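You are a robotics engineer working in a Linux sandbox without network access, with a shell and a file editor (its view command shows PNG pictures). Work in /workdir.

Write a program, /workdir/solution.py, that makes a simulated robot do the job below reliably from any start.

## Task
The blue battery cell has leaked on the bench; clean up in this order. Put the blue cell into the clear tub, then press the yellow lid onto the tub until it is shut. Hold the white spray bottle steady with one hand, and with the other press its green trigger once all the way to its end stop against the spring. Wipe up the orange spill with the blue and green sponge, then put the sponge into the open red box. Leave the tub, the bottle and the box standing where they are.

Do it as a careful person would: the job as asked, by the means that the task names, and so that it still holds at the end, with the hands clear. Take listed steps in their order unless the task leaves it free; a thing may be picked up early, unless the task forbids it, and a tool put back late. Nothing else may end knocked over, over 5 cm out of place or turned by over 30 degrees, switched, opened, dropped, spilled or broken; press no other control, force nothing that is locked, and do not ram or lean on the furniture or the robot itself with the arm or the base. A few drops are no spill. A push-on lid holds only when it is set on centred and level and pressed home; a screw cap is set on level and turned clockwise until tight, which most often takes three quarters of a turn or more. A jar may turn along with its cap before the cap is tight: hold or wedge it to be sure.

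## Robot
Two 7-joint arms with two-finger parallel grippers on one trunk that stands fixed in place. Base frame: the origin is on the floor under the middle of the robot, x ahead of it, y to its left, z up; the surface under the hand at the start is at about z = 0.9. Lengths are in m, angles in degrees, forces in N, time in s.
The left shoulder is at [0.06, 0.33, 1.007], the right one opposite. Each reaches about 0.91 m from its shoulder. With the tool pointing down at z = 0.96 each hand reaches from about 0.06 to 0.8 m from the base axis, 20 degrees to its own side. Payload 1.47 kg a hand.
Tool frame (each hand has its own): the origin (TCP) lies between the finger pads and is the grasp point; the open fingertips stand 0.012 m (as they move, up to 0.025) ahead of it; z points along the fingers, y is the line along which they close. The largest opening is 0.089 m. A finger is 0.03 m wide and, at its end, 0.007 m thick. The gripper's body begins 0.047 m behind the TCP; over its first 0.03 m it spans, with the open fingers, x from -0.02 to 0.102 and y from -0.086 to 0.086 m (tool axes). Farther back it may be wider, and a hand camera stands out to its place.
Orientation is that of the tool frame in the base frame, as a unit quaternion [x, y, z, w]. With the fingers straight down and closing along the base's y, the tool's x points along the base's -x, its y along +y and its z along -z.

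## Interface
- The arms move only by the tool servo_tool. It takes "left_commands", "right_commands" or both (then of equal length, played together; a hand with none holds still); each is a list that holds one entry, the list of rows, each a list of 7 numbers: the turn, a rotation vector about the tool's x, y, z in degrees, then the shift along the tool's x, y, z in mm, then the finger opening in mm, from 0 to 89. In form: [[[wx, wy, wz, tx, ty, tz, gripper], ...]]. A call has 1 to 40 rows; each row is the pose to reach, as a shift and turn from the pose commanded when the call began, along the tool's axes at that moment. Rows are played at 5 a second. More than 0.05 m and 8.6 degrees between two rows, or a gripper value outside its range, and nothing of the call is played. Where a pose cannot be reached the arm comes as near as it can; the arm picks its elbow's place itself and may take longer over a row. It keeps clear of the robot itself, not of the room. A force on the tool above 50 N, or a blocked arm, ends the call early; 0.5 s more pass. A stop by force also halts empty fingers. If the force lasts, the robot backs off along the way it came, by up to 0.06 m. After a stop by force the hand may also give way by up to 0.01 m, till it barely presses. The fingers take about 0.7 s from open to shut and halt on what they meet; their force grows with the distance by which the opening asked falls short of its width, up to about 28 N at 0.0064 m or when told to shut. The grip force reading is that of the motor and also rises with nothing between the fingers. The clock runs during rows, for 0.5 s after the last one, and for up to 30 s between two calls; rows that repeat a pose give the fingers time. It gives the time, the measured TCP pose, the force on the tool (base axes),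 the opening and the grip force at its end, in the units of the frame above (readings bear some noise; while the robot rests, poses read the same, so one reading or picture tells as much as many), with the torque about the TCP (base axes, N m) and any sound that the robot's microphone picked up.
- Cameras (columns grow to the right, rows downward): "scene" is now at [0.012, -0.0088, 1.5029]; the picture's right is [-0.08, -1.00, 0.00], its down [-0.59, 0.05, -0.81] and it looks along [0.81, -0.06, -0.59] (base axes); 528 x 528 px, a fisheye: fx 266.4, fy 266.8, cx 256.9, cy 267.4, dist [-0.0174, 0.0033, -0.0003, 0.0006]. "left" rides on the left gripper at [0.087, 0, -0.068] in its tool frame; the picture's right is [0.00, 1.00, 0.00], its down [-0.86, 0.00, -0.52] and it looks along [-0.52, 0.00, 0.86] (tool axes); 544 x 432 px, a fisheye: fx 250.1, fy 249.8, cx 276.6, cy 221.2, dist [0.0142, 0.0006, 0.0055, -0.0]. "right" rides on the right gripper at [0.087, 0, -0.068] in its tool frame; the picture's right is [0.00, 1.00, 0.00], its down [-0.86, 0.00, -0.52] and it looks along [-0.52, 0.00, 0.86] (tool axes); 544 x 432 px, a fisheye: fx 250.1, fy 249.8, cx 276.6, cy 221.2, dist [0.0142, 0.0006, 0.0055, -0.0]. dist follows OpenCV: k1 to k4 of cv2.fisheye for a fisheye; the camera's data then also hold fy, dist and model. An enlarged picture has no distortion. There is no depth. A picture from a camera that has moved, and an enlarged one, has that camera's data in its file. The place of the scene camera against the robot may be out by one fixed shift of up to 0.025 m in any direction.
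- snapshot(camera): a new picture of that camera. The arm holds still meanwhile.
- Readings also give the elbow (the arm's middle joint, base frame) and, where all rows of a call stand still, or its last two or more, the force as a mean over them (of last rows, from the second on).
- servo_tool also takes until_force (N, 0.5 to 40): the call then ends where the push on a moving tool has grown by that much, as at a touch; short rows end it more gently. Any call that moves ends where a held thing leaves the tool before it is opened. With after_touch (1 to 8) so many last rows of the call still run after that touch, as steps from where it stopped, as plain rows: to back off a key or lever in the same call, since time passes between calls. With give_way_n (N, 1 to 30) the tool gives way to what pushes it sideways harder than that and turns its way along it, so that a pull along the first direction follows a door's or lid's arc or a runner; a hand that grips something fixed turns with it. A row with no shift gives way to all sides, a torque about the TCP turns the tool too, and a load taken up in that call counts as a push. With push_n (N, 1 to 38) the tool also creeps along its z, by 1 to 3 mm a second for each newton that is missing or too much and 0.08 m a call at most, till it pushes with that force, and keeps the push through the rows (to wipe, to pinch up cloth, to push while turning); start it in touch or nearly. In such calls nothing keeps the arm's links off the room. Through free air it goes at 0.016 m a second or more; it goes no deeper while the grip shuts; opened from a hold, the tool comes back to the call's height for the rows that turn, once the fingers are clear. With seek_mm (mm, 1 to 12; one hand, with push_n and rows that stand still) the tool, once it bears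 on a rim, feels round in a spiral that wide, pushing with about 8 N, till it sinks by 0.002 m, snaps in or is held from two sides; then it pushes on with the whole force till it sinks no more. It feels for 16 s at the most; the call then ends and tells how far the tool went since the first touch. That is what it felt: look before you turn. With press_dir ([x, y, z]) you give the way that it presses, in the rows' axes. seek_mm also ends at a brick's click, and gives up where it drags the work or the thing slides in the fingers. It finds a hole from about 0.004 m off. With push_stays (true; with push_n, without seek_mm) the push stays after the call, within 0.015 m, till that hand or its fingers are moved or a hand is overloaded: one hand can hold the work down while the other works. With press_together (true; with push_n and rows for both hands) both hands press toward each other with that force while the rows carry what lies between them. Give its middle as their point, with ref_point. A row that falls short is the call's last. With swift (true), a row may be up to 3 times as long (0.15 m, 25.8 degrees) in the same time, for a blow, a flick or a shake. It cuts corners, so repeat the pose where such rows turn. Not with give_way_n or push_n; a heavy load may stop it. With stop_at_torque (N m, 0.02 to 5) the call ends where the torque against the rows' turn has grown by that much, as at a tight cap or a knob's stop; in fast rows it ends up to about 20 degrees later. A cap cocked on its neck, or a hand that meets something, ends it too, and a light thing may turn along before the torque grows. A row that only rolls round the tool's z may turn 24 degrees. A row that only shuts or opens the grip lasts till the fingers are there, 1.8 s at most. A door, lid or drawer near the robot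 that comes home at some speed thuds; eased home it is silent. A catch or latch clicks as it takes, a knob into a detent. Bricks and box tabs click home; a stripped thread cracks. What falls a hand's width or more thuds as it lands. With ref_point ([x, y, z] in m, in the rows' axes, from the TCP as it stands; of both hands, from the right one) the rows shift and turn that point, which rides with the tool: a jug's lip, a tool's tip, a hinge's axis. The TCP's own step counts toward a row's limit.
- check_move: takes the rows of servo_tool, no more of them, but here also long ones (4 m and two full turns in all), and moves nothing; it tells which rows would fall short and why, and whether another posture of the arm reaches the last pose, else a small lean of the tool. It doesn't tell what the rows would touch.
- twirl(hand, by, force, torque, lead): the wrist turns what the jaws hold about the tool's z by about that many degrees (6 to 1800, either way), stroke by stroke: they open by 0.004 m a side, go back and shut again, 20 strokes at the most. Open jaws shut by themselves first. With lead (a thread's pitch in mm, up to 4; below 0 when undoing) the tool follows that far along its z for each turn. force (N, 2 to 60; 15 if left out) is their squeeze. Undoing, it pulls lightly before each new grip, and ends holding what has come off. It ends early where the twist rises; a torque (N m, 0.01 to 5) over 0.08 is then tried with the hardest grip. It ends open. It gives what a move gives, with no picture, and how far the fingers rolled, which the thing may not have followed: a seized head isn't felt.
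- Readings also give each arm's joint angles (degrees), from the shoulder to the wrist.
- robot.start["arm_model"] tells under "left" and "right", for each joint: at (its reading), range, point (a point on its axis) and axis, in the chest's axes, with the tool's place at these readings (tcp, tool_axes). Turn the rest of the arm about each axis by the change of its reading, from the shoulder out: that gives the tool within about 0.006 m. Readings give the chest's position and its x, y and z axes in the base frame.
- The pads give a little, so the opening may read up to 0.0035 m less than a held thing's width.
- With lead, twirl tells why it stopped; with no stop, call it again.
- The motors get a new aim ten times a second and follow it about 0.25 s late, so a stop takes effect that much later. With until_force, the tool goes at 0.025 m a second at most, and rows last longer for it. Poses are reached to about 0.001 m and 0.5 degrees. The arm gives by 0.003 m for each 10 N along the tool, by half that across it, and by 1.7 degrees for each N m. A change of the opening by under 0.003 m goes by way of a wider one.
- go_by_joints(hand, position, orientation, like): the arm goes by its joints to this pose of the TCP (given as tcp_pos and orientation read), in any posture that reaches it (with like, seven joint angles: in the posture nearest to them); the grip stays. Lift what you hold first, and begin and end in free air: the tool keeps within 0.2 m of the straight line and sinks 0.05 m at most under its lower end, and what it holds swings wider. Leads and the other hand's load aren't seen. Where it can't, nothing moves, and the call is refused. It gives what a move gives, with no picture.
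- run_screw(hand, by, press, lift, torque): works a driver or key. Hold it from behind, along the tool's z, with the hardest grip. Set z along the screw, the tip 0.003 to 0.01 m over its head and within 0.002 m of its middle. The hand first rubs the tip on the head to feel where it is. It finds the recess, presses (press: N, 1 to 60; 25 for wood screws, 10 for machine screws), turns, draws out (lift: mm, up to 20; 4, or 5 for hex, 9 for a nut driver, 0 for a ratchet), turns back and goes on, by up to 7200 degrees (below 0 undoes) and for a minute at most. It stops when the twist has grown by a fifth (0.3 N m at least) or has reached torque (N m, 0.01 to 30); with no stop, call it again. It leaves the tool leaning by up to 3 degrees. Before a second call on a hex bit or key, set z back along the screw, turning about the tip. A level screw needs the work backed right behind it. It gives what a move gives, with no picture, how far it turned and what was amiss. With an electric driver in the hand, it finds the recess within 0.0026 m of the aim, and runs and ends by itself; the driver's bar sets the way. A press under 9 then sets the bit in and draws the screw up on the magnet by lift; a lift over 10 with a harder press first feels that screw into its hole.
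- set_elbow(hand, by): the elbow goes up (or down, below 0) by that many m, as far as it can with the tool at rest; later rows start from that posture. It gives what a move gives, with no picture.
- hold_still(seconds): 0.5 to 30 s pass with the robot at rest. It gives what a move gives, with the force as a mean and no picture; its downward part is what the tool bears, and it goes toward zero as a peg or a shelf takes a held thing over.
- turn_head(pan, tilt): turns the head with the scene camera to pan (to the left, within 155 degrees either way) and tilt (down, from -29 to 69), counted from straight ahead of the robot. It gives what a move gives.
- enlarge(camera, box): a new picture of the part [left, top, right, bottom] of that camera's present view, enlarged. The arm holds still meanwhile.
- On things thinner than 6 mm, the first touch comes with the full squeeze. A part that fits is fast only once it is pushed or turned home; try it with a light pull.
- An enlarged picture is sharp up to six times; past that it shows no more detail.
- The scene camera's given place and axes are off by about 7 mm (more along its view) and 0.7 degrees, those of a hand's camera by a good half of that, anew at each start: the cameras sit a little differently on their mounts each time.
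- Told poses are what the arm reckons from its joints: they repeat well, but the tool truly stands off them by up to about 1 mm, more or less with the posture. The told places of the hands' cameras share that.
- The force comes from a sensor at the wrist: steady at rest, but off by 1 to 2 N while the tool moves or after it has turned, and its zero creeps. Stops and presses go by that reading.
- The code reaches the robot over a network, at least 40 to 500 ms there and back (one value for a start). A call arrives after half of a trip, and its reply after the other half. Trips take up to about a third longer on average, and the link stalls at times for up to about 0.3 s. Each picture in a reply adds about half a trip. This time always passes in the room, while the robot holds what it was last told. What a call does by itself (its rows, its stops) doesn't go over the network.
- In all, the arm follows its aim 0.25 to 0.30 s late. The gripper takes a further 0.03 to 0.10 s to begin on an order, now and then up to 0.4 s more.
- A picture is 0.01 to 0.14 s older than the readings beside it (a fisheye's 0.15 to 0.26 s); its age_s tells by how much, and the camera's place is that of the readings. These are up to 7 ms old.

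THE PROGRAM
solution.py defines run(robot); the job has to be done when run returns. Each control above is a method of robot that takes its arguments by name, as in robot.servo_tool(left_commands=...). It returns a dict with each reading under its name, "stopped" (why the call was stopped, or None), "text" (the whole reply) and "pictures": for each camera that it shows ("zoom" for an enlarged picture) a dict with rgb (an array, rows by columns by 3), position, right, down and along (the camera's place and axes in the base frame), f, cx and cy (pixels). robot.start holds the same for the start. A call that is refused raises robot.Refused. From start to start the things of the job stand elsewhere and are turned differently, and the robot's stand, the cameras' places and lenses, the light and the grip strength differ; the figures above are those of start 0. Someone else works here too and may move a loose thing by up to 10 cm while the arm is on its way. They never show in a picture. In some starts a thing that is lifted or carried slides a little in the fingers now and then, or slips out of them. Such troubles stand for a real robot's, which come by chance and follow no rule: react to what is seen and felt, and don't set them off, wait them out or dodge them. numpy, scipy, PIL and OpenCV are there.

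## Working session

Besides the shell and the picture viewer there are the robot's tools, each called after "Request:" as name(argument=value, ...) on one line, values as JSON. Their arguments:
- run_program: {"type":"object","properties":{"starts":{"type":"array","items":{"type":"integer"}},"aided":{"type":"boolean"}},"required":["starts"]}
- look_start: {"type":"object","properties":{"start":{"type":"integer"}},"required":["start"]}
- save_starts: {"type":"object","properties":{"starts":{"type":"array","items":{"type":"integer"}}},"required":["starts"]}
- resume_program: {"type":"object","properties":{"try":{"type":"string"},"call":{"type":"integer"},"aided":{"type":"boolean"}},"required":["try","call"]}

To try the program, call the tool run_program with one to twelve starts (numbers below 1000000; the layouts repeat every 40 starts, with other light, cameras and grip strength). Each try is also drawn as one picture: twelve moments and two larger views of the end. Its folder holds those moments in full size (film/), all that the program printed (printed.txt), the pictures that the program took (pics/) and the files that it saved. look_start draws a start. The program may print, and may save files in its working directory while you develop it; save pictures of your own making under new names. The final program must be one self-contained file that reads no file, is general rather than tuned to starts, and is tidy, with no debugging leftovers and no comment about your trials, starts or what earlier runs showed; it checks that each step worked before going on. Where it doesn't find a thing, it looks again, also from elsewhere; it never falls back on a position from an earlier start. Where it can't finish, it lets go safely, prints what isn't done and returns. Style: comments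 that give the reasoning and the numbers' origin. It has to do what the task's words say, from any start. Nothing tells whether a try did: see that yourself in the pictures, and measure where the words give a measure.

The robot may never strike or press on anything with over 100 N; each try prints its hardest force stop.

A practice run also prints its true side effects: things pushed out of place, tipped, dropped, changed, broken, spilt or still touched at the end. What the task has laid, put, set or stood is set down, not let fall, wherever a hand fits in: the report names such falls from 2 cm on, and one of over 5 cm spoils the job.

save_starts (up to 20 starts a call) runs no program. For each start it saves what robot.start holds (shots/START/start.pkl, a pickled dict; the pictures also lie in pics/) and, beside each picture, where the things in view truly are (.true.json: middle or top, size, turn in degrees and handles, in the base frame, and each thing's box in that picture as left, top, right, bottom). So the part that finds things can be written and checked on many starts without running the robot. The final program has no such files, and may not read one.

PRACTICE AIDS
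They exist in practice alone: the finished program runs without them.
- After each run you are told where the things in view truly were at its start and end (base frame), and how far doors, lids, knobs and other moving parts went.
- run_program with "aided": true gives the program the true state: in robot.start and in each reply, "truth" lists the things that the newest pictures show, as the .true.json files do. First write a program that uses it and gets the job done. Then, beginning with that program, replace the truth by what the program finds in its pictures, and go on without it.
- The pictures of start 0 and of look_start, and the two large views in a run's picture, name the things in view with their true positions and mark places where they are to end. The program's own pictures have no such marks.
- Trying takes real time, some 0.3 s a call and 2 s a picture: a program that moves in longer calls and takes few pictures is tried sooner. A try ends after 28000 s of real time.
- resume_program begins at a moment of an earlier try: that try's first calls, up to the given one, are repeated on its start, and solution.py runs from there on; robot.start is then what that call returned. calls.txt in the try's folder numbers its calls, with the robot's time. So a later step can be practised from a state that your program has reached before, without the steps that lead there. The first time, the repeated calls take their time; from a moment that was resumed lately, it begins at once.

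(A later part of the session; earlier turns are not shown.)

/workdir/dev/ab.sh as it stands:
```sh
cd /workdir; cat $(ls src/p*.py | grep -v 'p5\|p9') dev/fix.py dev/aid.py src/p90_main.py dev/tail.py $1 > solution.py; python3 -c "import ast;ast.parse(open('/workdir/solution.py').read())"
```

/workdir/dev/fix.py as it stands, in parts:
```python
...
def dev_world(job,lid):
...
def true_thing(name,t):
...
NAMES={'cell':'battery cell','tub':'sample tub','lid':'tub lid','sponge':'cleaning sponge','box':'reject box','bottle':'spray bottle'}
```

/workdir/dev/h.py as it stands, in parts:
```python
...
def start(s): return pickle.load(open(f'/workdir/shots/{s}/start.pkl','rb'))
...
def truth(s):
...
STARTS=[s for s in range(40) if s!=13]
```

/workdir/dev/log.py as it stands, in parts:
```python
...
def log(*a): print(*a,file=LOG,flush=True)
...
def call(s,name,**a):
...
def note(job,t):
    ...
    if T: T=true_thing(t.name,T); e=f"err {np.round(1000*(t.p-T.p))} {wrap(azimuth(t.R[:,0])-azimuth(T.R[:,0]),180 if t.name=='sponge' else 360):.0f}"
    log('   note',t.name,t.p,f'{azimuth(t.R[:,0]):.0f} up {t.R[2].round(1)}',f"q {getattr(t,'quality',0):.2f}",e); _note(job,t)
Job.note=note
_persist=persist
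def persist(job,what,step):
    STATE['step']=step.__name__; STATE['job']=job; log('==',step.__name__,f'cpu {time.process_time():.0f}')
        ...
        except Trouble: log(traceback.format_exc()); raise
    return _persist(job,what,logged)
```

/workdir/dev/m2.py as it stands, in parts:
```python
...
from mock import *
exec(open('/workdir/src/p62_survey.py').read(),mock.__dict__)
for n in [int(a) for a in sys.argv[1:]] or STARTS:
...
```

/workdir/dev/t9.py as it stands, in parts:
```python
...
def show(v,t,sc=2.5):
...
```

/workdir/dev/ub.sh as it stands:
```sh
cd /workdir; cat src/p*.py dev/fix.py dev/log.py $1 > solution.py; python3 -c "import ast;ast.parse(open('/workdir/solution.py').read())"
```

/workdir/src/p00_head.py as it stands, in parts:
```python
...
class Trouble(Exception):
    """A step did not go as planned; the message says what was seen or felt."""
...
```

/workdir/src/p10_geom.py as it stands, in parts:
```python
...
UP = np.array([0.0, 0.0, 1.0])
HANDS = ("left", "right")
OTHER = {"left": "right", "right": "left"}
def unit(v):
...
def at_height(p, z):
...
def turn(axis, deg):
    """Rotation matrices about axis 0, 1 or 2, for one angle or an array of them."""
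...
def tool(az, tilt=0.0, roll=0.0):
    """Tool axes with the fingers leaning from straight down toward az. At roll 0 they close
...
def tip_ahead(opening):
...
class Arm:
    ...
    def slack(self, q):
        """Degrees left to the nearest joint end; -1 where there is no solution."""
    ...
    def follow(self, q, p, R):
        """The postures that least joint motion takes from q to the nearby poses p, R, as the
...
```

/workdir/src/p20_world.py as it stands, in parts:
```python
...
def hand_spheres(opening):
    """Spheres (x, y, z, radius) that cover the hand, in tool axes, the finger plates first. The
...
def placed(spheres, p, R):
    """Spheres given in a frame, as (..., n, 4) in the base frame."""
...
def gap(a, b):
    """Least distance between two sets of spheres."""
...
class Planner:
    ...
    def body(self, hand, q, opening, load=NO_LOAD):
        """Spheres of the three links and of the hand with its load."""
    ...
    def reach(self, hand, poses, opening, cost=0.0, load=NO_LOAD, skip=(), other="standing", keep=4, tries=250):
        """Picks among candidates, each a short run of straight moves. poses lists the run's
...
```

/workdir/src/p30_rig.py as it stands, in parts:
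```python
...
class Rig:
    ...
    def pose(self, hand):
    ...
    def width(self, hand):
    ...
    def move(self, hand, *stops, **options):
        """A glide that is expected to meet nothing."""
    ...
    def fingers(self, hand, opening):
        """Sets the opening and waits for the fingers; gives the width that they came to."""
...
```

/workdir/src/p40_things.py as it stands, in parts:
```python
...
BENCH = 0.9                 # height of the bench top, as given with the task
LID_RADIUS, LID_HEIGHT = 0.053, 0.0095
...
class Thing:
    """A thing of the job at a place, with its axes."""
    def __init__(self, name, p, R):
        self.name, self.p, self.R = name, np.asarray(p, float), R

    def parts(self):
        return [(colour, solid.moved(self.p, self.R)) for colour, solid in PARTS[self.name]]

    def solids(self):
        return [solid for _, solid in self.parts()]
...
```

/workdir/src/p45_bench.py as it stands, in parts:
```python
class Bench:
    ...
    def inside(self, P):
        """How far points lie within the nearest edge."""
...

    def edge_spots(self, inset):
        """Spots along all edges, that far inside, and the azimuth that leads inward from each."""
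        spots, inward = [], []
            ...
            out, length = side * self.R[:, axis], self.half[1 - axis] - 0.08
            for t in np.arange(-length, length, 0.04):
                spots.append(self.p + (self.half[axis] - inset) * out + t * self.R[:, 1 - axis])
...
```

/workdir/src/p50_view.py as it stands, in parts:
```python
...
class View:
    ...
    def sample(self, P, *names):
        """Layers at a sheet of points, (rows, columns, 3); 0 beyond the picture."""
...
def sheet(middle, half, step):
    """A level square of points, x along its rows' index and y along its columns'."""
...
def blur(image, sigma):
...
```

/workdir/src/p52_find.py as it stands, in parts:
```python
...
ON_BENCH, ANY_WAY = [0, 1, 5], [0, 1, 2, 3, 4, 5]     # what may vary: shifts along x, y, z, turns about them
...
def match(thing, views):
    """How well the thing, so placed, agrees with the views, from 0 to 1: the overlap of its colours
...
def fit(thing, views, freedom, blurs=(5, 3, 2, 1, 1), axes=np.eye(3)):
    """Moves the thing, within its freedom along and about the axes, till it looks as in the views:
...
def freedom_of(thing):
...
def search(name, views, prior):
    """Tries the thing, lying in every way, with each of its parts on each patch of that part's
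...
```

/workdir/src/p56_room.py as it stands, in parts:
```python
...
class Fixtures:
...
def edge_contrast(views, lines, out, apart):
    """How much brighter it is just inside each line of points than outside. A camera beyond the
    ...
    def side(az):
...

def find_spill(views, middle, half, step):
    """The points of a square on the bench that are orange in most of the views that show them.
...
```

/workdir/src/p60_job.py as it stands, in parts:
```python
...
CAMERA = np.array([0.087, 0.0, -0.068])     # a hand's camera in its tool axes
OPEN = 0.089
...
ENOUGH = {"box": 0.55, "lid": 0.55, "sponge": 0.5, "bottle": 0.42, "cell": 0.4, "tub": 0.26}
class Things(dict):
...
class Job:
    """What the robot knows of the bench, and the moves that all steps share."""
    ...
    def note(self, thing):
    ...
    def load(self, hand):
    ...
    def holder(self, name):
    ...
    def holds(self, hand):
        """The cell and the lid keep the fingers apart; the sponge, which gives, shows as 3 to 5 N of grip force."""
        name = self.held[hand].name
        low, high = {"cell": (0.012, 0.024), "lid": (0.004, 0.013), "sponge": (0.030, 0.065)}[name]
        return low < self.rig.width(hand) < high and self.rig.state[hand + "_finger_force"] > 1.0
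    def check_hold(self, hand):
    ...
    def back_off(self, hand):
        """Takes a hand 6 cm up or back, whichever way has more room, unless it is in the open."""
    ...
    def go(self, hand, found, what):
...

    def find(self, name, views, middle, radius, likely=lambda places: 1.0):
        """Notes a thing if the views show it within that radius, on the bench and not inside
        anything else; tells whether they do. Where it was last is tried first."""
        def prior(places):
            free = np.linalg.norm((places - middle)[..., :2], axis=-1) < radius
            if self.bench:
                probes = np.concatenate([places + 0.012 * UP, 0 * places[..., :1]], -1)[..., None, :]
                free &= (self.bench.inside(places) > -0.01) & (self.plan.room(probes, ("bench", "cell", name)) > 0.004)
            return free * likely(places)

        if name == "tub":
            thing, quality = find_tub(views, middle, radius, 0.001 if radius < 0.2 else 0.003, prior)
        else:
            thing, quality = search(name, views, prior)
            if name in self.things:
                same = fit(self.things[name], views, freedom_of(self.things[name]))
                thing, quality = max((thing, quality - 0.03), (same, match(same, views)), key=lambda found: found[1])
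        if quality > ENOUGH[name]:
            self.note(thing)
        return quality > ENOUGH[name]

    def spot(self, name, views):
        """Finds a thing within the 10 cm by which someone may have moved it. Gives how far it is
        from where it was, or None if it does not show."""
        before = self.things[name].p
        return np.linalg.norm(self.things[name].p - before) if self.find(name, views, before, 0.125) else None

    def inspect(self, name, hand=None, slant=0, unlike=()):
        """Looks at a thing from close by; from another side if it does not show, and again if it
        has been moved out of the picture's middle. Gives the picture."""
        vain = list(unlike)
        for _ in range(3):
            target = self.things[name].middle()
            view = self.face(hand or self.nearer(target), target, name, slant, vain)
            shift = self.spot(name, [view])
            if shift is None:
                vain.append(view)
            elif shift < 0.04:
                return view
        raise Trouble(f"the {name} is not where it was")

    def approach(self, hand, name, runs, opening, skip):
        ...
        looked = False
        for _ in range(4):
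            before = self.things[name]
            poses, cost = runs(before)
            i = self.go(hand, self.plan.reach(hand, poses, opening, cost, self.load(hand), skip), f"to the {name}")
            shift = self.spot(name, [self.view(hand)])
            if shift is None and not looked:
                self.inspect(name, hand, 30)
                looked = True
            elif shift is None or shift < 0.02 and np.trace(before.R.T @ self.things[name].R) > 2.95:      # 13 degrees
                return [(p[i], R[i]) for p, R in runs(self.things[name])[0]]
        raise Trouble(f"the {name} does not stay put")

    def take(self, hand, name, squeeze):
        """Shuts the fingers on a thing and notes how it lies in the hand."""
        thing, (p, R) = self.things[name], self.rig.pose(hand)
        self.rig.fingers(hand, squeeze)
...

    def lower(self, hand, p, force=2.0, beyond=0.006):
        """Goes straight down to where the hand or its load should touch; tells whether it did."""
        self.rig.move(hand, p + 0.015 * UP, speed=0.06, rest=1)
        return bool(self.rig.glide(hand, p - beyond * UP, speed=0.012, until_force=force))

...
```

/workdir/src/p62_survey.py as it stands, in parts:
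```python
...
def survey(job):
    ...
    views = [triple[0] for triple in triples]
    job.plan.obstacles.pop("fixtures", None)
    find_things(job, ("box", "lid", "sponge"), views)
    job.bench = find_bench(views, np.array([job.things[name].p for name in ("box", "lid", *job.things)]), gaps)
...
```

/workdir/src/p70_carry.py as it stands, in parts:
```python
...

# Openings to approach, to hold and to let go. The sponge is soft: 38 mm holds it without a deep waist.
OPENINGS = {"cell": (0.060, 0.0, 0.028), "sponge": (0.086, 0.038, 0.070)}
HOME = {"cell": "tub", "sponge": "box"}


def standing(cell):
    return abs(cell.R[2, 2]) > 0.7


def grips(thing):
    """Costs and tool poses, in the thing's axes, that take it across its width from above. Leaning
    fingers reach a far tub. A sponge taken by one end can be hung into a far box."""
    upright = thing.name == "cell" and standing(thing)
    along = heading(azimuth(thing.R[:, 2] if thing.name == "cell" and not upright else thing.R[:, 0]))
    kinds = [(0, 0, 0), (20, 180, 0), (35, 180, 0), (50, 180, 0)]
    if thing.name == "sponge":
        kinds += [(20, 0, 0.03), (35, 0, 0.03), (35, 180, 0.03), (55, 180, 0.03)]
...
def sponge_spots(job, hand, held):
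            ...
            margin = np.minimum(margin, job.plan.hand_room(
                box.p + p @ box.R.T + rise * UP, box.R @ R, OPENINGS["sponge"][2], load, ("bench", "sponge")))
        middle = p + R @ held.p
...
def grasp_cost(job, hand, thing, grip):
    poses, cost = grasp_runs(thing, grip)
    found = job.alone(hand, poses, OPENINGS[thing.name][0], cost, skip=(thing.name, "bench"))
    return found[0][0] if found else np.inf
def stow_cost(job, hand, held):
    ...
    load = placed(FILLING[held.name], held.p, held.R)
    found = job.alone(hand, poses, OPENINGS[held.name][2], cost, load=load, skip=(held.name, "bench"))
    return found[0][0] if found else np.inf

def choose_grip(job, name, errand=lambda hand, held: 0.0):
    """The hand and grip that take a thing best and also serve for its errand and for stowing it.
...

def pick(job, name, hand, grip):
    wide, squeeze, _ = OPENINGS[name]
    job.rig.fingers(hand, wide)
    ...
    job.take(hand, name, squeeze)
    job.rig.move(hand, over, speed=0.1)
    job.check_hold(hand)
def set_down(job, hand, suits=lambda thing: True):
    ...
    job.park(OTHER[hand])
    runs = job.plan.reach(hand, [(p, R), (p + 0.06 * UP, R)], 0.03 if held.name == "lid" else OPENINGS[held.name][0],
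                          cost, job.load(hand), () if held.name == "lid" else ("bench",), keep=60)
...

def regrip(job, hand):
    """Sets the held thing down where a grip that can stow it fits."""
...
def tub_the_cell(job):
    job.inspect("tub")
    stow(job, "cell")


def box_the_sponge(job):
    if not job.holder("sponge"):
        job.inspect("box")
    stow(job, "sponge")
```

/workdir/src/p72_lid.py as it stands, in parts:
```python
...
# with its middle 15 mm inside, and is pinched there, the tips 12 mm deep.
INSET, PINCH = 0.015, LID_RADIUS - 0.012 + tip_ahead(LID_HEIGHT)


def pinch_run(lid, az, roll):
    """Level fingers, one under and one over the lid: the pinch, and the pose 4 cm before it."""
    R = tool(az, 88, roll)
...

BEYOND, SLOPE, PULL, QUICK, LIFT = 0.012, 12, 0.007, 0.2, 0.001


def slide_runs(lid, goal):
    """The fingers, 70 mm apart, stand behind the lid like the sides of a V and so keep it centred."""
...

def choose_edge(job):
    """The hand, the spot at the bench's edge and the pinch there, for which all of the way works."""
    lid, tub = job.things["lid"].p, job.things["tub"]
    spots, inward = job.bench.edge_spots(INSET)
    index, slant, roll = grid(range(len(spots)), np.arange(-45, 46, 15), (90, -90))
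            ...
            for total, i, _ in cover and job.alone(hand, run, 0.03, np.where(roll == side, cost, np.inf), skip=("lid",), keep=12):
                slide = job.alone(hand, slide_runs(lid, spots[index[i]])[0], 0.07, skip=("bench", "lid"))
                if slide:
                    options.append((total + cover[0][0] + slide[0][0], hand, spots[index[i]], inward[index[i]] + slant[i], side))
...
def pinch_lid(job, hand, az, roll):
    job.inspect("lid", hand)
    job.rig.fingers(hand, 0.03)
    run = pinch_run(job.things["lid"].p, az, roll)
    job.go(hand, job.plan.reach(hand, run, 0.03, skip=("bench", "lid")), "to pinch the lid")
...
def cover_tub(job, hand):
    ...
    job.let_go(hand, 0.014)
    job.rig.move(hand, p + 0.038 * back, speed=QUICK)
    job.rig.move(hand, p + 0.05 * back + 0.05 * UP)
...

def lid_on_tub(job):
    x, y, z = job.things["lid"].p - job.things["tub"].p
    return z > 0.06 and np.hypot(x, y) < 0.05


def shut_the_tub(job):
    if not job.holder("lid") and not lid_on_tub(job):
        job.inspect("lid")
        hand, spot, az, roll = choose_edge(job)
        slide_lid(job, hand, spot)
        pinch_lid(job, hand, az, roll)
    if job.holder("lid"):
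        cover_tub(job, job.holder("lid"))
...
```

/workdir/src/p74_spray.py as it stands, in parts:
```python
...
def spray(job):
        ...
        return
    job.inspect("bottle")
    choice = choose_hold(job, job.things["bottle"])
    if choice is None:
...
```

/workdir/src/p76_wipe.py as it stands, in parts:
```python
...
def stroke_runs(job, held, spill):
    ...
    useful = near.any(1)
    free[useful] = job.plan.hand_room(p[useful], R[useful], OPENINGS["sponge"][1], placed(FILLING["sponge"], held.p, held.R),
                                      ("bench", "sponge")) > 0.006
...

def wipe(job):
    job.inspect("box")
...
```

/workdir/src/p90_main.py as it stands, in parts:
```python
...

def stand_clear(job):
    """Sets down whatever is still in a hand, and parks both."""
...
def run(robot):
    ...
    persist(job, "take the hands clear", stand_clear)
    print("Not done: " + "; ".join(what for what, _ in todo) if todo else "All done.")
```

View /tmp/m.png

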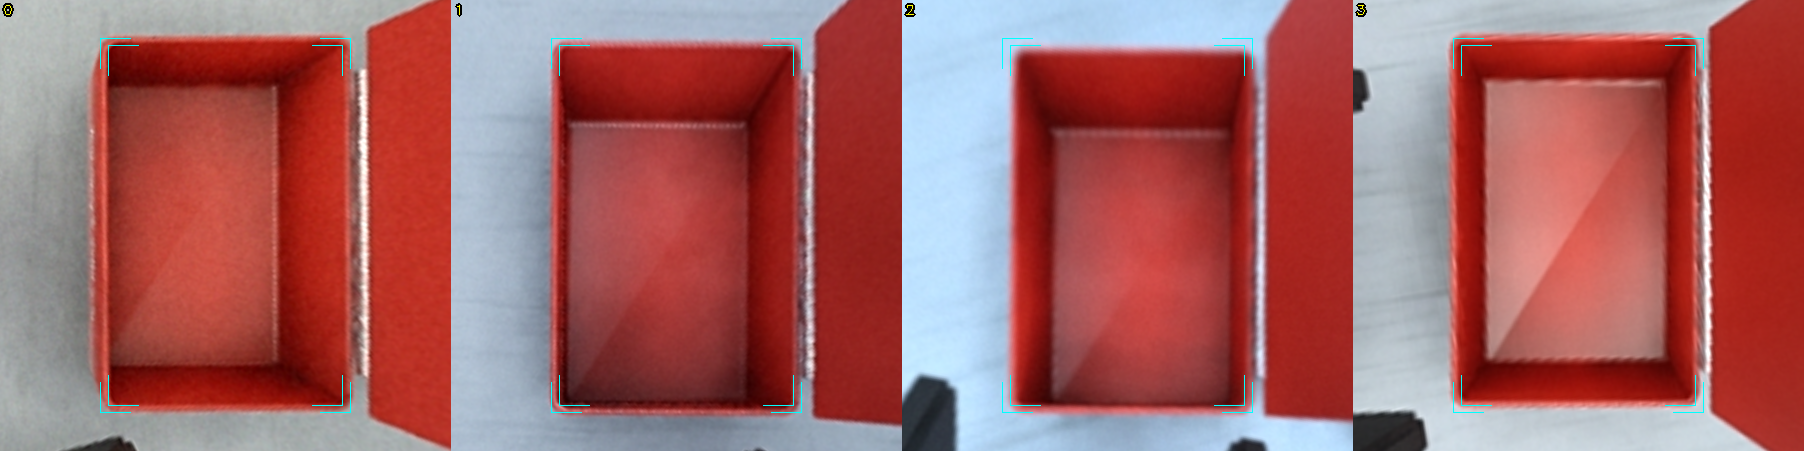

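```bash
cd /workdir; python3 - <<'E'
f='src/p40_things.py'; s=open(f).read()
s=s.replace("        self.name, self.p, self.R = name, np.asarray(p, float), R\n","        self.name, self.p, self.R = name, np.asarray(p, float), R\n        self.views = []      # the close looks that it was placed by\n")
open(f,'w').write(s)

f='src/p45_bench.py'; s=open(f).read()
s=s.replace('''    def edge_spots(self, inset):
        """Spots along all edges, that far inside, and the azimuth that leads inward from each."""''','''    def edge_spots(self, inset, p):
        """Spots along all edges, that far inside and every 4 cm from those nearest to p, and the
        azimuth that leads inward from each."""''')
s=s.replace("for t in np.arange(-length, length, 0.04):","for t in np.arange(((p - self.p) @ self.R[:, 1 - axis] + length) % 0.04 - length, length, 0.04):")
s=s.replace('''    def solids(self):''','''    def outward(self, p):
        """The way to the edge that is nearest to p."""
        local = ((p - self.p) @ self.R)[:2]
        axis = (self.half - np.abs(local)).argmin()
        return np.sign(local[axis]) * self.R[:, axis]

    def solids(self):''')
open(f,'w').write(s)

f='src/p56_room.py'; s=open(f).read()
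s=s.replace('''def find_spill(''','''def refine_edge(bench, view, p):
    """Shifts the bench so that its edge nearest to p lies where this close view shows it, if it does."""
    out, shifts = bench.outward(p), np.arange(-0.025, 0.025, 0.001)
    line = at_height(p, BENCH) + bench.inside(p) * out + np.linspace(-0.14, 0.14, 57)[:, None] * np.cross(UP, out)
    contrast = edge_contrast([view], line + shifts[:, None, None] * out, out, 0.002)
    if contrast.max() > 0.1:
        bench.p = bench.p + np.median(shifts[contrast > 0.9 * contrast.max()]) * out


def find_spill(''')
open(f,'w').write(s)

f='src/p60_job.py'; s=open(f).read()
a=s.index("    def find(self"); b=s.index("    def take(")
s=s[:a]+'''    def find(self, name, views, middle, radius, likely=lambda places: 1.0):
        """Notes a thing if the views show it within that radius, on the bench and not inside
        anything else; tells whether they do."""
        def prior(places):
            free = np.linalg.norm((places - middle)[..., :2], axis=-1) < radius
            if self.bench:
                probes = np.concatenate([places + 0.012 * UP, 0 * places[..., :1]], -1)[..., None, :]
                free &= (self.bench.inside(places) > -0.01) & (self.plan.room(probes, ("bench", "cell", name)) > 0.004)
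            return free * likely(places)

        thing, quality = None, 0.0
        if name == "tub":
            thing, quality = find_tub(views, middle, radius, 0.001 if radius < 0.2 else 0.003, prior)
        else:
            if radius < 0.2:      # most likely it lies much as it did
                thing = fit(self.things[name], views, freedom_of(self.things[name]))
                quality = match(thing, views) * (np.linalg.norm(thing.p - middle) < radius)
            if radius > 0.03 and quality < 0.7:
                thing, quality = max((thing, quality), search(name, views, prior), key=lambda found: found[1])
        if quality > ENOUGH[name]:
            self.note(thing)
        return quality > ENOUGH[name]

    def spot(self, name, view, radius=0.125):
        """Finds a thing in a close view, by default within the 10 cm by which someone may have
        moved it. Gives how far it is from where it was, or None if it does not show."""
        before = self.things[name]
        if not self.find(name, [view], before.p, radius):
            return None
        thing = self.things[name]
        if name in ("box", "bottle"):      # one view leaves their places open; so long as they stay, all count
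            views = [view] + before.views[-2:] * int(np.linalg.norm(thing.p - before.p) < 0.02)
            self.note(fit(thing, views, ON_BENCH))
            self.things[name].views = views
        return np.linalg.norm(self.things[name].p - before.p)

    def inspect(self, name, hand=None, slant=0, unlike=()):
        """Looks at a thing from close by; from another side if it does not show, and again if it
        has been moved out of the picture's middle. Gives the picture."""
        vain = list(unlike)
        for _ in range(3):
            target = self.things[name].middle()
            view = self.face(hand or self.nearer(target), target, name, slant, vain)
            shift = self.spot(name, view)
            if shift is None:
                vain.append(view)
            elif shift < 0.04:
                return view
        raise Trouble(f"the {name} is not where it was")

    def approach(self, hand, name, runs, opening, skip):
        """runs(thing) offers runs of poses at a thing, and their costs. Goes to the last pose of
        the best and looks once more from there, since someone may have moved the thing meanwhile;
        gives the run as that look corrects it. If the thing does not show where it was, it is
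        inspected anew; if it then turns out to have stayed, it was only hidden."""
        self.park(OTHER[hand])
        stayed = False
        for _ in range(4):
            before = self.things[name]
            poses, cost = runs(before)
            i = self.go(hand, self.plan.reach(hand, poses, opening, cost, self.load(hand), skip), f"to the {name}")
            if self.spot(name, self.view(hand), 0.02) is None and not stayed:
                self.inspect(name, hand, 50 if name == "bottle" else 20)
                stayed = np.linalg.norm(self.things[name].p - before.p) < 0.01
            elif np.trace(before.R.T @ self.things[name].R) > 2.95:      # turned by under 13 degrees
                return [(p[i], R[i]) for p, R in runs(self.things[name])[0]]
        raise Trouble(f"the {name} does not stay put")

'''+s[b:]
s=s.replace('"sponge": (0.030, 0.065)}','"sponge": (0.008, 0.065)}')
s=s.replace('''    def lower(self, hand, p, force=2.0, beyond=0.006):
        """Goes straight down to where the hand or its load should touch; tells whether it did."""
        self.rig.move(hand, p + 0.015 * UP, speed=0.06, rest=1)''','''    def lower(self, hand, p, force=2.0, beyond=0.006):
        """Goes straight down to where the hand or its load should touch; tells whether it did.
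        A touch more than 15 mm too early is a mishap."""
        self.rig.move(hand, p + 0.015 * UP, until_force=6, rest=1)''')
open(f,'w').write(s)

f='src/p62_survey.py'; s=open(f).read()
s=s.replace('''    job.plan.obstacles.pop("fixtures", None)
''','''    job.things, job.bench, job.plan.obstacles = Things(), None, {"bench": job.plan.obstacles["bench"]}
''')
open(f,'w').write(s)

f='src/p70_carry.py'; s=open(f).read()
s=s.replace('''# Openings to approach, to hold and to let go. The sponge is soft: 38 mm holds it without a deep waist.
OPENINGS = {"cell": (0.060, 0.0, 0.028), "sponge": (0.086, 0.038, 0.070)}
HOME = {"cell": "tub", "sponge": "box"}

''','''HOME = {"cell": "tub", "sponge": "box"}


def by_thickness(held):
    return held.name == "sponge" and abs(held.R[1, 2]) > 0.7


def openings(held):
    """Openings to approach, to hold and to let go. The sponge is soft, and is squeezed to about half."""
    if held.name == "sponge":
        return (0.070, 0.014, 0.044) if by_thickness(held) else (0.086, 0.038, 0.076)
    return (0.060, 0.0, 0.028) if held.name == "cell" else (0.030, 0.0, 0.030)

''')
s=s.replace('''OPENINGS["sponge"][2]''','openings(held)[2]').replace("OPENINGS[held.name][2]","openings(held)[2]")
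s=s.replace("OPENINGS[thing.name][0]","openings(in_hand(thing.name, grip))[0]")
s=s.replace('''0.03 if held.name == "lid" else OPENINGS[held.name][0]''',"openings(held)[0]")
s=s.replace("wide, squeeze, _ = OPENINGS[name]","wide, squeeze, _ = openings(in_hand(name, grip))")
s=s.replace('''Leaning
    fingers reach a far tub. A sponge taken by one end can be hung into a far box."""''','''Leaning
    fingers reach farther, and so does a sponge taken by one end."""''')
a=s.index("def choose_grip"); b=s.index("def pick(")
s=s[:a]+'''def choose_grip(job, name, errand):
    """The hand and grip that take a thing best and also serve for what is to be done with it."""
    options = []
    for hand in HANDS:
        for cost, grip in grips(job.things[name]):
            cost += grasp_cost(job, hand, job.things[name], grip)
            if np.isfinite(cost):
                options.append((cost + errand(hand, in_hand(name, grip)), hand, grip))
    options = sorted((o for o in options if np.isfinite(o[0])), key=lambda o: o[0])
    return first(options, f"way to take the {name}")[1:]


'''+s[b:]
a=s.index("def regrip")
s=s[:a]+'''def stow(job, hand):
    """Sets the cell into the tub or the sponge into the box."""
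    held = job.held[hand]
    release = openings(held)[2]
    (p, R), (over, _) = job.approach(hand, HOME[held.name], stow_runs(job, hand, held), release, ("bench",))
    job.check_hold(hand)
    job.rig.move(hand, (over, R))
    job.lower(hand, p, beyond=0.008)
    job.let_go(hand, release)
    job.rig.move(hand, over, speed=0.08)


def cell_in_tub(job):
    x, y, z = job.things["cell"].p - job.things["tub"].p
    return z < 0.045 and np.hypot(x, y) < 0.042


def tub_the_cell(job):
    """A grip that cannot reach into the tub comes last: the cell is then set down halfway and taken anew."""
    job.inspect("tub")
    for _ in range(3):
        if not job.holder("cell"):
            if cell_in_tub(job):
                return
            pick(job, "cell", *choose_grip(job, "cell", lambda hand, held: min(stow_cost(job, hand, held), 12.0)))
        hand = job.holder("cell")
        if np.isfinite(stow_cost(job, hand, job.held[hand])):
            stow(job, hand)
            # From straight above a standing cell shows no blue.
            if job.spot("cell", job.view(hand)) is None:
                job.inspect("cell", hand, 20)
        else:
            takers = [(cost + stow_cost(job, h, in_hand("cell", grip)), h, grip) for h in HANDS for cost, grip in grips(job.things["cell"])]
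            _, taker, grip = min(takers, key=lambda taker: taker[0])
            set_down(job, hand, lambda cell: grasp_cost(job, taker, cell, grip) < 2.0)
    if job.holder("cell") or not cell_in_tub(job):
        raise Trouble("the cell is not in the tub")
'''
open(f,'w').write(s)

f='src/p76_wipe.py'; s=open(f).read()
s=s.replace('OPENINGS["sponge"][1]','openings(held)[1]')
a=s.index("def wipe(job)")
s=s[:a]+'''def spill_left(job, hand):
    """What two looks from different sides show of the spill, within 2 cm of where it lay. Where
    neither look reaches, it counts as still there."""
    middle, views, left = job.spill.mean(0), [], []
    for slant in (0, 20):
        views.append(job.face(hand, middle, "", slant, views))
        places, wet = find_spill(views[-1:], middle, 0.1, 0.004)
        left += [p for p in places[wet] if np.linalg.norm(job.spill - p, axis=1).min() < 0.02]
    shown = sum(view.sample(job.spill[None], "free")[0][0] for view in views)
    return np.reshape(left + list(job.spill[shown < 0.5]), (-1, 3))


def wipe(job):
    if not job.holder("sponge"):
        job.inspect("box")
        boxing = {hand: min(cost for cost, _ in boxing_grips(job, hand)) for hand in HANDS}

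        def errand(hand, held):      # the other hand is to put it into the box
            strokes = best_stroke(job, hand, held, job.spill[::4])[0]
            return min(boxing[OTHER[hand]], boxing[hand] + 3, 12) + (strokes[0][0] if strokes else np.inf)

        job.inspect("sponge")
        pick(job, "sponge", *choose_grip(job, "sponge", errand))
    hand, left = job.holder("sponge"), job.spill
    for _ in range(4):
        while len(left):
            found, poses, covered = best_stroke(job, hand, job.held[hand], left)
            if not found:
                break
            i = job.go(hand, found, "to the spill")
            (end, R), (start, _), (over, _) = [(p[i], R[i]) for p, R in poses]
            job.rig.move(hand, (over, R))
            job.check_hold(hand)
            if not job.lower(hand, start + 0.004 * UP, force=2.5, beyond=0.012):
                raise Trouble("the sponge did not touch the bench")
            z = job.rig.pose(hand)[0][2]
            job.rig.move(hand, at_height(end, z), at_height(start, z), speed=0.08)
            job.rig.move(hand, over)
            left = left[~covered[i]]
        left = spill_left(job, hand)
        if len(left) < 3:      # two points of 4 mm are within the pictures' noise
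            return
    raise Trouble("some of the spill is left")
'''
open(f,'w').write(s)

open('src/p78_box.py','w').write('''
# ---------------------------------------------------------------- the sponge into the box

# Across the sponge's width the fingers have no room to open in the box. So the other hand takes it
# over across its thickness: from a long side, a corner or an end (degrees round from the side, and
# where the pads lie on it).
THICKNESS_GRIPS = [(0, 0.0, 0.019), (30, -0.025, 0.019), (55, -0.030, 0.017), (90, -0.034, 0.0)]
HALF_TURNS = [np.eye(3), turn(0, 180), turn(1, 180), turn(2, 180)]      # these leave its shape as it is


def boxing_grips(job, hand):
    """The grips across the thickness, in the sponge's axes, with what it costs this hand to box it so."""
    options = []
    for angle, x, y in THICKNESS_GRIPS:
        for roll in (90, -90):
            R = tool(angle - 90, 90, roll)
            grip = np.array([x, y, 0]) - 0.012 * R[:, 2], R
            options.append((stow_cost(job, hand, in_hand("sponge", grip)), grip))
    return options


def choose_meeting(job, giver, offers):
    """The grip, of those offered with their costs, and the pose of the sponge in which both hands
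    can hold it, low over the bench in front of the robot and with the fingers leaning toward each other."""
    taker, held, random = OTHER[giver], job.held[giver], np.random.default_rng(0)
    fist = placed(hand_spheres(job.rig.opening[giver]), -held.R.T @ held.p, held.R.T)
    options = []
    for cost, (p, R) in sorted(offers, key=lambda offer: offer[0]):
        for flip in HALF_TURNS:
            grip = flip @ p, flip @ R
            taken = in_hand("sponge", grip)
            wide = openings(taken)[0]
            room = min(gap(placed(hand_spheres(opening), *grip), fist) for opening in openings(taken)[:2])
            if room < 0.003 or cost >= min(options, default=(np.inf,))[0] - 1:
                continue
            places = random.uniform((0.3, -0.15, BENCH + 0.1), (0.5, 0.15, BENCH + 0.35), (3000, 3))
            axes = Rotation.random(3000, random).as_matrix()
            (p1, R1), (p2, R2) = holding(held, places, axes), holding(taken, places, axes)
            across = np.array([0.3, -1 if giver == "left" else 1, -0.5])
            awkward = (2 - R1[:, :, 2] @ unit(across) - R2[:, :, 2] @ unit(across * (1, -1, 1)) + 3 * (places[:, 2] - BENCH - 0.1)
                       + np.maximum(0, 1 - room / 0.01) + np.where(job.bench.inside(places) > 0.03, cost, np.inf))
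            for total, i, postures in job.plan.reach(giver, [(p1, R1), (p1 - 0.06 * R1[:, :, 2], R1)], OPEN, awkward, job.load(giver), other=None, keep=6):
                other = np.concatenate(job.plan.body(giver, postures[0], job.rig.opening[giver]))
                run = [(p2[i], R2[i]), (p2[i] - 0.06 * R2[i, :, 2], R2[i])]
                for more, _, _ in job.plan.reach(taker, run, wide, other=other, keep=1):
                    options.append((total + more, len(options), postures[0], grip))
    return first(sorted(options), "place where both hands can hold the sponge")[2:]


def hand_over(job, giver, offers):
    taker, held = OTHER[giver], job.held[giver]
    job.park(taker)
    posture, grip = choose_meeting(job, giver, offers)
    job.go(giver, [(0, 0, [posture])], "to the other hand")
    job.check_hold(giver)
    p, R = job.rig.pose(giver)
    job.note(Thing("sponge", p + R @ held.p, R @ held.R))
    sponge, (wide, squeeze, _) = job.things["sponge"], openings(in_hand("sponge", grip))
    there, axes = sponge.p + sponge.R @ grip[0], sponge.R @ grip[1]
    try:
        job.rig.fingers(taker, wide)
        job.go(taker, job.plan.reach(taker, [(there, axes), (there - 0.06 * axes[:, 2], axes)], wide, skip=("sponge",)), "to the sponge")
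        job.view(taker)
        job.check_hold(giver)
        job.rig.move(taker, (there, axes), until_force=5)
        job.take(taker, "sponge", squeeze)
        if not job.holds(taker):
            job.held[taker] = None
            job.rig.fingers(taker, wide)
            job.rig.move(taker, there - 0.06 * axes[:, 2])
            raise Trouble("the other hand did not get hold of the sponge")
    finally:
        job.plan.obstacles.pop("sponge", None)
    job.rig.fingers(giver, OPEN)
    job.held[giver] = None
    job.rig.move(giver, p - 0.06 * R[:, 2], speed=0.08)
    job.view(giver)
    job.check_hold(taker)
    job.park(giver)


def sponge_in_box(job, view):
    """Whether a view from above has at least 12 square cm of the sponge's colours, half of its
    smallest face, in the box's opening, with no more than a tenth of that patch beyond the walls."""
    box = job.things["box"]
    places = sheet(box.middle(), 0.14, 0.002)
    patches, _ = ndimage.label(blur(sum(view.sample(places, "blue", "green")), 1) > 0.4)
    within = (np.abs((places - box.p) @ box.R)[..., :2] < (0.078, 0.053)).all(-1)
    sponge = np.isin(patches, patches[within]) & (patches > 0)
    return (sponge & within).sum() > max(300, 0.9 * sponge.sum())


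def box_the_sponge(job):
    if not job.holder("sponge"):
        if sponge_in_box(job, job.inspect("box")):
            return
        job.inspect("sponge")
        pick(job, "sponge", *choose_grip(job, "sponge", lambda hand, held: float(hand == job.nearer(job.things["box"].p))))
    offers = {hand: boxing_grips(job, hand) for hand in HANDS}
    best = {hand: min(cost for cost, _ in offers[hand]) for hand in HANDS}
    for _ in range(2):
        hand = job.holder("sponge")
        taker, held = OTHER[hand], job.held[hand]
        if stow_cost(job, hand, held) + 6 * (not by_thickness(held)) <= min(best[taker] + 1, best[hand] + 3):
            break
        # If only this hand gets to the box, the other takes the sponge in any way and hands it back.
        hand_over(job, hand, offers[taker] if best[taker] + 1 <= best[hand] + 3 else [(0.0, grip) for _, grip in offers[taker]])
    hand = job.holder("sponge")
    stow(job, hand)
    if not sponge_in_box(job, job.inspect("box", hand)):
        raise Trouble("the sponge is not in the box")
''')

f='src/p72_lid.py'; s=open(f).read()
s=s.replace("job.bench.edge_spots(INSET)","job.bench.edge_spots(INSET, lid)")
s=s.replace('''                slide = job.alone(hand, slide_runs(lid, spots[index[i]])[0], 0.07, skip=("bench", "lid"))
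''','''                slide = [(0.0,)] if in_place(lid, spots[index[i]]) else job.alone(
                    hand, slide_runs(lid, spots[index[i]])[0], 0.07, skip=("bench", "lid"))
''')
s=s.replace('''def choose_edge(job):''','''def in_place(lid, spot):
    return np.linalg.norm(lid - spot) < 0.006


def choose_edge(job):''')
s=s.replace('''    job.inspect("lid", hand)
    job.rig.fingers(hand, 0.03)
''','''    job.rig.fingers(hand, 0.03)
''')
s=s.replace('''        job.inspect("lid")
        hand, spot, az, roll = choose_edge(job)
        slide_lid(job, hand, spot)
        pinch_lid(job, hand, az, roll)
''','''        job.inspect("tub")
        look_at_lid(job)
        for _ in range(3):
            hand, spot, az, roll = choose_edge(job)
            if not in_place(job.things["lid"].p, spot):
                slide_lid(job, hand, spot)
                look_at_lid(job, hand)
            if np.linalg.norm(job.things["lid"].p - spot) < 0.015 and abs(job.bench.inside(job.things["lid"].p) - INSET) < 0.007:
                pinch_lid(job, hand, az, roll)
                break
        else:
            raise Trouble("the lid does not come to lie at the edge")
''')
a=s.index("    for _ in range(4):\n        job.spot(\"tub\"")
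s=s[:a]+'''    for _ in range(4):
        job.inspect("lid", hand)
        if not lid_on_tub(job):
            raise Trouble("the lid is not on the tub")
        if press_lid(job, hand):
            return
        # Under the lid the tub shows only from the side.
        views = []
        for _ in range(2):
            views.append(job.face(hand, job.things["lid"].p - 0.04 * UP, "lid", 50, views))
        job.find("lid", views, job.things["lid"].p, 0.125)
        job.find("tub", views, job.things["lid"].p, 0.05)
        nudge_lid(job)
    raise Trouble("the lid does not go home")
'''
s=s.replace('''def lid_on_tub(job):
    x, y, z = job.things["lid"].p - job.things["tub"].p
    return z > 0.06 and np.hypot(x, y) < 0.05
''','''def lid_on_tub(job):
    return job.things["lid"].p[2] > BENCH + 0.06


def look_at_lid(job, hand=None):
    view = job.inspect("lid", hand)
    refine_edge(job.bench, view, job.things["lid"].p)
    job.plan.obstacles["bench"] = job.bench.solids()
''')
s=s.replace('''BEYOND, SLOPE, PULL, QUICK, LIFT = 0.012, 12, 0.007, 0.2, 0.001


''','').replace("INSET, PINCH = 0.015, LID_RADIUS - 0.012 + tip_ahead(LID_HEIGHT)\n","""INSET, PINCH = 0.015, LID_RADIUS - 0.012 + tip_ahead(LID_HEIGHT)
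# It is set on 12 mm too far and sloping by 12 degrees, then drawn back by 7 mm more than that: its
# skirt has 3 mm of play on the tub, and the tub's place is known to 4 mm.
BEYOND, SLOPE, PULL = 0.012, 12, 0.007
""").replace("+ LIFT)","+ 0.001)").replace("speed=QUICK","speed=0.1")
open(f,'w').write(s)

f='src/p74_spray.py'; s=open(f).read()
s=s.replace('''    job.inspect("bottle")
''','''    # Its white head hides the green parts from above, so it is looked at from two sides.
    job.inspect("bottle", slant=50, unlike=[job.inspect("bottle", slant=50)])
''')
open(f,'w').write(s)

f='src/p90_main.py'; s=open(f).read()
a=s.index("STEPS = "); b=s.index("def stand_clear")
s=s[:a]+'''# Each step, and the things that are looked for anew when it has gone wrong.
STEPS = [("look over the bench", survey, ()),
         ("put the cell into the tub", tub_the_cell, ("tub", "cell")),
         ("shut the tub", shut_the_tub, ("lid", "tub")),
         ("spray once", spray, ("bottle",)),
         ("wipe up the spill", wipe, ("box", "sponge")),
         ("put the sponge into the box", box_the_sponge, ("box", "sponge"))]


def recover(job, names):
    """After a mishap: notes what the hands have lost, takes them clear and looks for these things anew."""
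    job.rig.call("hold_still", seconds=1.0)
    for hand in HANDS:
        if job.held[hand] and not job.holds(hand):
            job.rig.fingers(hand, job.rig.width(hand) + 0.01)
            job.held[hand] = None
        job.back_off(hand)
    if names:
        for hand in HANDS:
            job.park(hand)
        views = [view for own in look_round(job).values() for view in own[::3]]
        for name in names:
            if not job.holder(name) and not (name == "tub" and lid_on_tub(job)):
                find_things(job, [name], views)


def persist(job, what, step, names=()):
    """Tries a step up to five times; every step takes up the work from where things stand."""
    for attempt in range(5):
        try:
            if attempt:
                recover(job, names)
            return step(job) or True
        except Trouble as trouble:
            print(f"While trying to {what}: {trouble}")
    return False


'''+s[b:]
s=s.replace("for what, _ in todo","for what, *_ in todo")
open(f,'w').write(s)
f='dev/log.py'; s=open(f).read()
s=s.replace("def persist(job,what,step):","def persist(job,what,step,names=()):").replace("return _persist(job,what,logged)","return _persist(job,what,logged,names)")
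s=s.replace('''f"q {getattr(t,'quality',0):.2f}",''','')
s+='''_find=Job.find
def find(job,name,views,middle,radius,*a):
    ok=_find(job,name,views,middle,radius,*a); log('   find',name,[getattr(v,'index',None) for v in views],radius,ok,f'q {match(job.things[name],views):.2f}' if name!='tub' and name in job.things else f"q {STATE.get('qt',0):.2f}"); return ok
Job.find=find
_ft=find_tub
def find_tub(*a):
    r=_ft(*a); STATE['qt']=r[1]; return r
'''
open(f,'w').write(s)
E
cat > dev/mock.py <<'E'
# kinematic dry run of the planning on saved layouts: python3 mock.py [starts]   (env STEPS=...)
from h import *
import traceback
SRC=sorted(glob.glob('/workdir/src/p*.py'))
for f in SRC:
    if 'p9' not in f: exec(compile(open(f).read(),f,'exec'))
exec(open('/workdir/dev/fix.py').read())
SP=pickle.load(open('/workdir/dev/spills.pkl','rb'))
LIDS={0:(0.88,-0.2,90),21:(0.83,-0.25,90),8:(0.52,0.3,-90),31:(0.52,0.3,-90)}
class V0: pass
def _view(job,hand):
    v=V0(); p,R=job.rig.pose(hand); v.p=p+R@CAMERA; return v
Job.view=_view
Job.spot=lambda job,name,view,radius=0.1:0.0
def refine_edge(*a): pass
def spill_left(job,hand): job.face(hand,job.spill.mean(0)); return job.spill[:0]
def sponge_in_box(job,view): return np.linalg.norm((job.things['sponge'].p-job.things['box'].p)[:2])<0.06
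class Done(Exception): pass
_pt=push_trigger
def push_trigger(j,h):
    try: _pt(j,h)
    except Done: j.rig.move(h,j.rig.pose(h)[0]+0.025*j.things['bottle'].R[:,0]); j.sprayed=True
class Bot:
    class Refused(Exception): pass
    def __init__(s,st): s.start=dict(st); s.st={k:v for k,v in st.items() if k not in('pictures','arm_model')}; s.st.update(stopped=None,text='snap'); s.legs=0; s.deg=0; s.nrows=0
    def set(s,h,q):
        p,R=s.job.rig.arms[h].pose(q); s.st=dict(s.st); s.st[h+'_joint angles']=q; s.st[h+'_tcp_pos']=p; s.st[h+'_orientation']=Rotation.from_matrix(R).as_quat()
    def hold_still(s,seconds): return s.st
    def go_by_joints(s,hand,position,orientation,like):
        s.legs+=1; s.deg+=np.abs(np.array(like)-s.st[hand+'_joint angles']).max(); s.set(hand,np.array(like)); s.st['stopped']=None; return s.st
    def servo_tool(s,until_force=None,**k):
        if len([c for c in k if 'commands' in c])==2: raise Done()
        h='left' if 'left_commands' in k else 'right'; arm=s.job.rig.arms[h]; q=np.array(s.st[h+'_joint angles']); p0,R0=s.job.rig.aim[h]
        for r in k[h+'_commands'][0]:
            s.nrows+=1
            q,miss=arm.follow(q,p0+R0@np.array(r[3:6])/1000,R0@Rotation.from_rotvec(r[:3],degrees=True).as_matrix())
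            if miss>0.002 or arm.slack(q)<0: s.warn.add(f'short:{s.step}')
        s.set(h,q); g=r[6]/1000; held=s.job.held[h]
        s.st[h+'_grip_width']=max(g,{'shut_the_tub':0.009,'tub_the_cell':0.018,'spray':0.024}.get(s.step,0.0))
        s.st[h+'_finger_force']=4
        s.st['stopped']='touch' if until_force in(1.5,2,2.5,22) else None
        return s.st
def setup(n):
    T=truth(n); bot=Bot(start(n)); job=Job(bot); bot.job=job; bot.warn=set(); bot.step='survey'
    if n in LIDS: T['tub lid']={'centre':[*LIDS[n][:2],0.905],'yaw':LIDS[n][2],'foot_top_z':[0.9,0.909]}
    dev_world(job,T['tub lid'])
    for k,v in NAMES.items(): job.note(true_thing(k,T[v]))
    job.spill=SP[n][::2]
    for h in HANDS: bot.set(h,job.parking(h)[0][2][0]); job.rig.state=bot.st; job.rig.aim[h]=job.rig.pose(h)
    return bot,job
_ho=hand_over
def hand_over(job,giver,offers):
    _ho(job,giver,offers); h=job.held[OTHER[giver]]; p,R=job.rig.pose(OTHER[giver]); job.rig.robot.info.append(f'{giver[0]}>a{np.degrees(np.arcsin(abs(h.R[2,0])-1e-9)):.0f} z{p[2]:.2f}')
if __name__=='__main__':
  steps=os.environ.get('STEPS','tub_the_cell,shut_the_tub,spray,wipe,box_the_sponge').split(',')
  for n in [int(a) for a in sys.argv[1:]] or STARTS:
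    t=time.time(); bot,job=setup(n); out=bot.info=[]
    for st in steps:
        bot.step=st; l=bot.legs
        try: globals()[st](job); out.append(f'{bot.legs-l}')
        except Trouble as e:
            out.append(f'[{st}: {e}]')
            for h in HANDS:
                if job.held[h]: job.held[h]=None
            for h in HANDS: bot.set(h,job.rest[h][0][2][0]); job.rig.state=bot.st; job.rig.aim[h]=job.rig.pose(h)
    if 'box_the_sponge' in steps:
        b,g=job.things['box'],job.things['sponge']; rest,bey=settling(((g.p-b.p)@b.R)[None],(b.R.T@g.R)[None]); out.append('sink %.0f rest %.0f beyond %.0f'%(1000*(g.p[2]-.9-rest[0]),1000*rest[0],1000*bey[0]))
    print(n,*out,'deg',int(bot.deg),'rows',bot.nrows,bot.warn or '',f'{time.time()-t:.0f}s',flush=True)
E
cd dev; STEPS=wipe,box_the_sponge python3 mock.py 1 2 3 4
```

```text
1 15 r>a90 z1.07 18 sink 27 rest 19 beyond -1 deg 1250 rows 72  33s
2 13 r>a90 z1.05 12 sink 9 rest 36 beyond -6 deg 932 rows 73  32s
3 9 r>a90 z1.05 15 sink 9 rest 36 beyond -6 deg 927 rows 73  31s
4 13 l>a90 z1.10 11 sink 21 rest 19 beyond -3 deg 903 rows 74  31s
```

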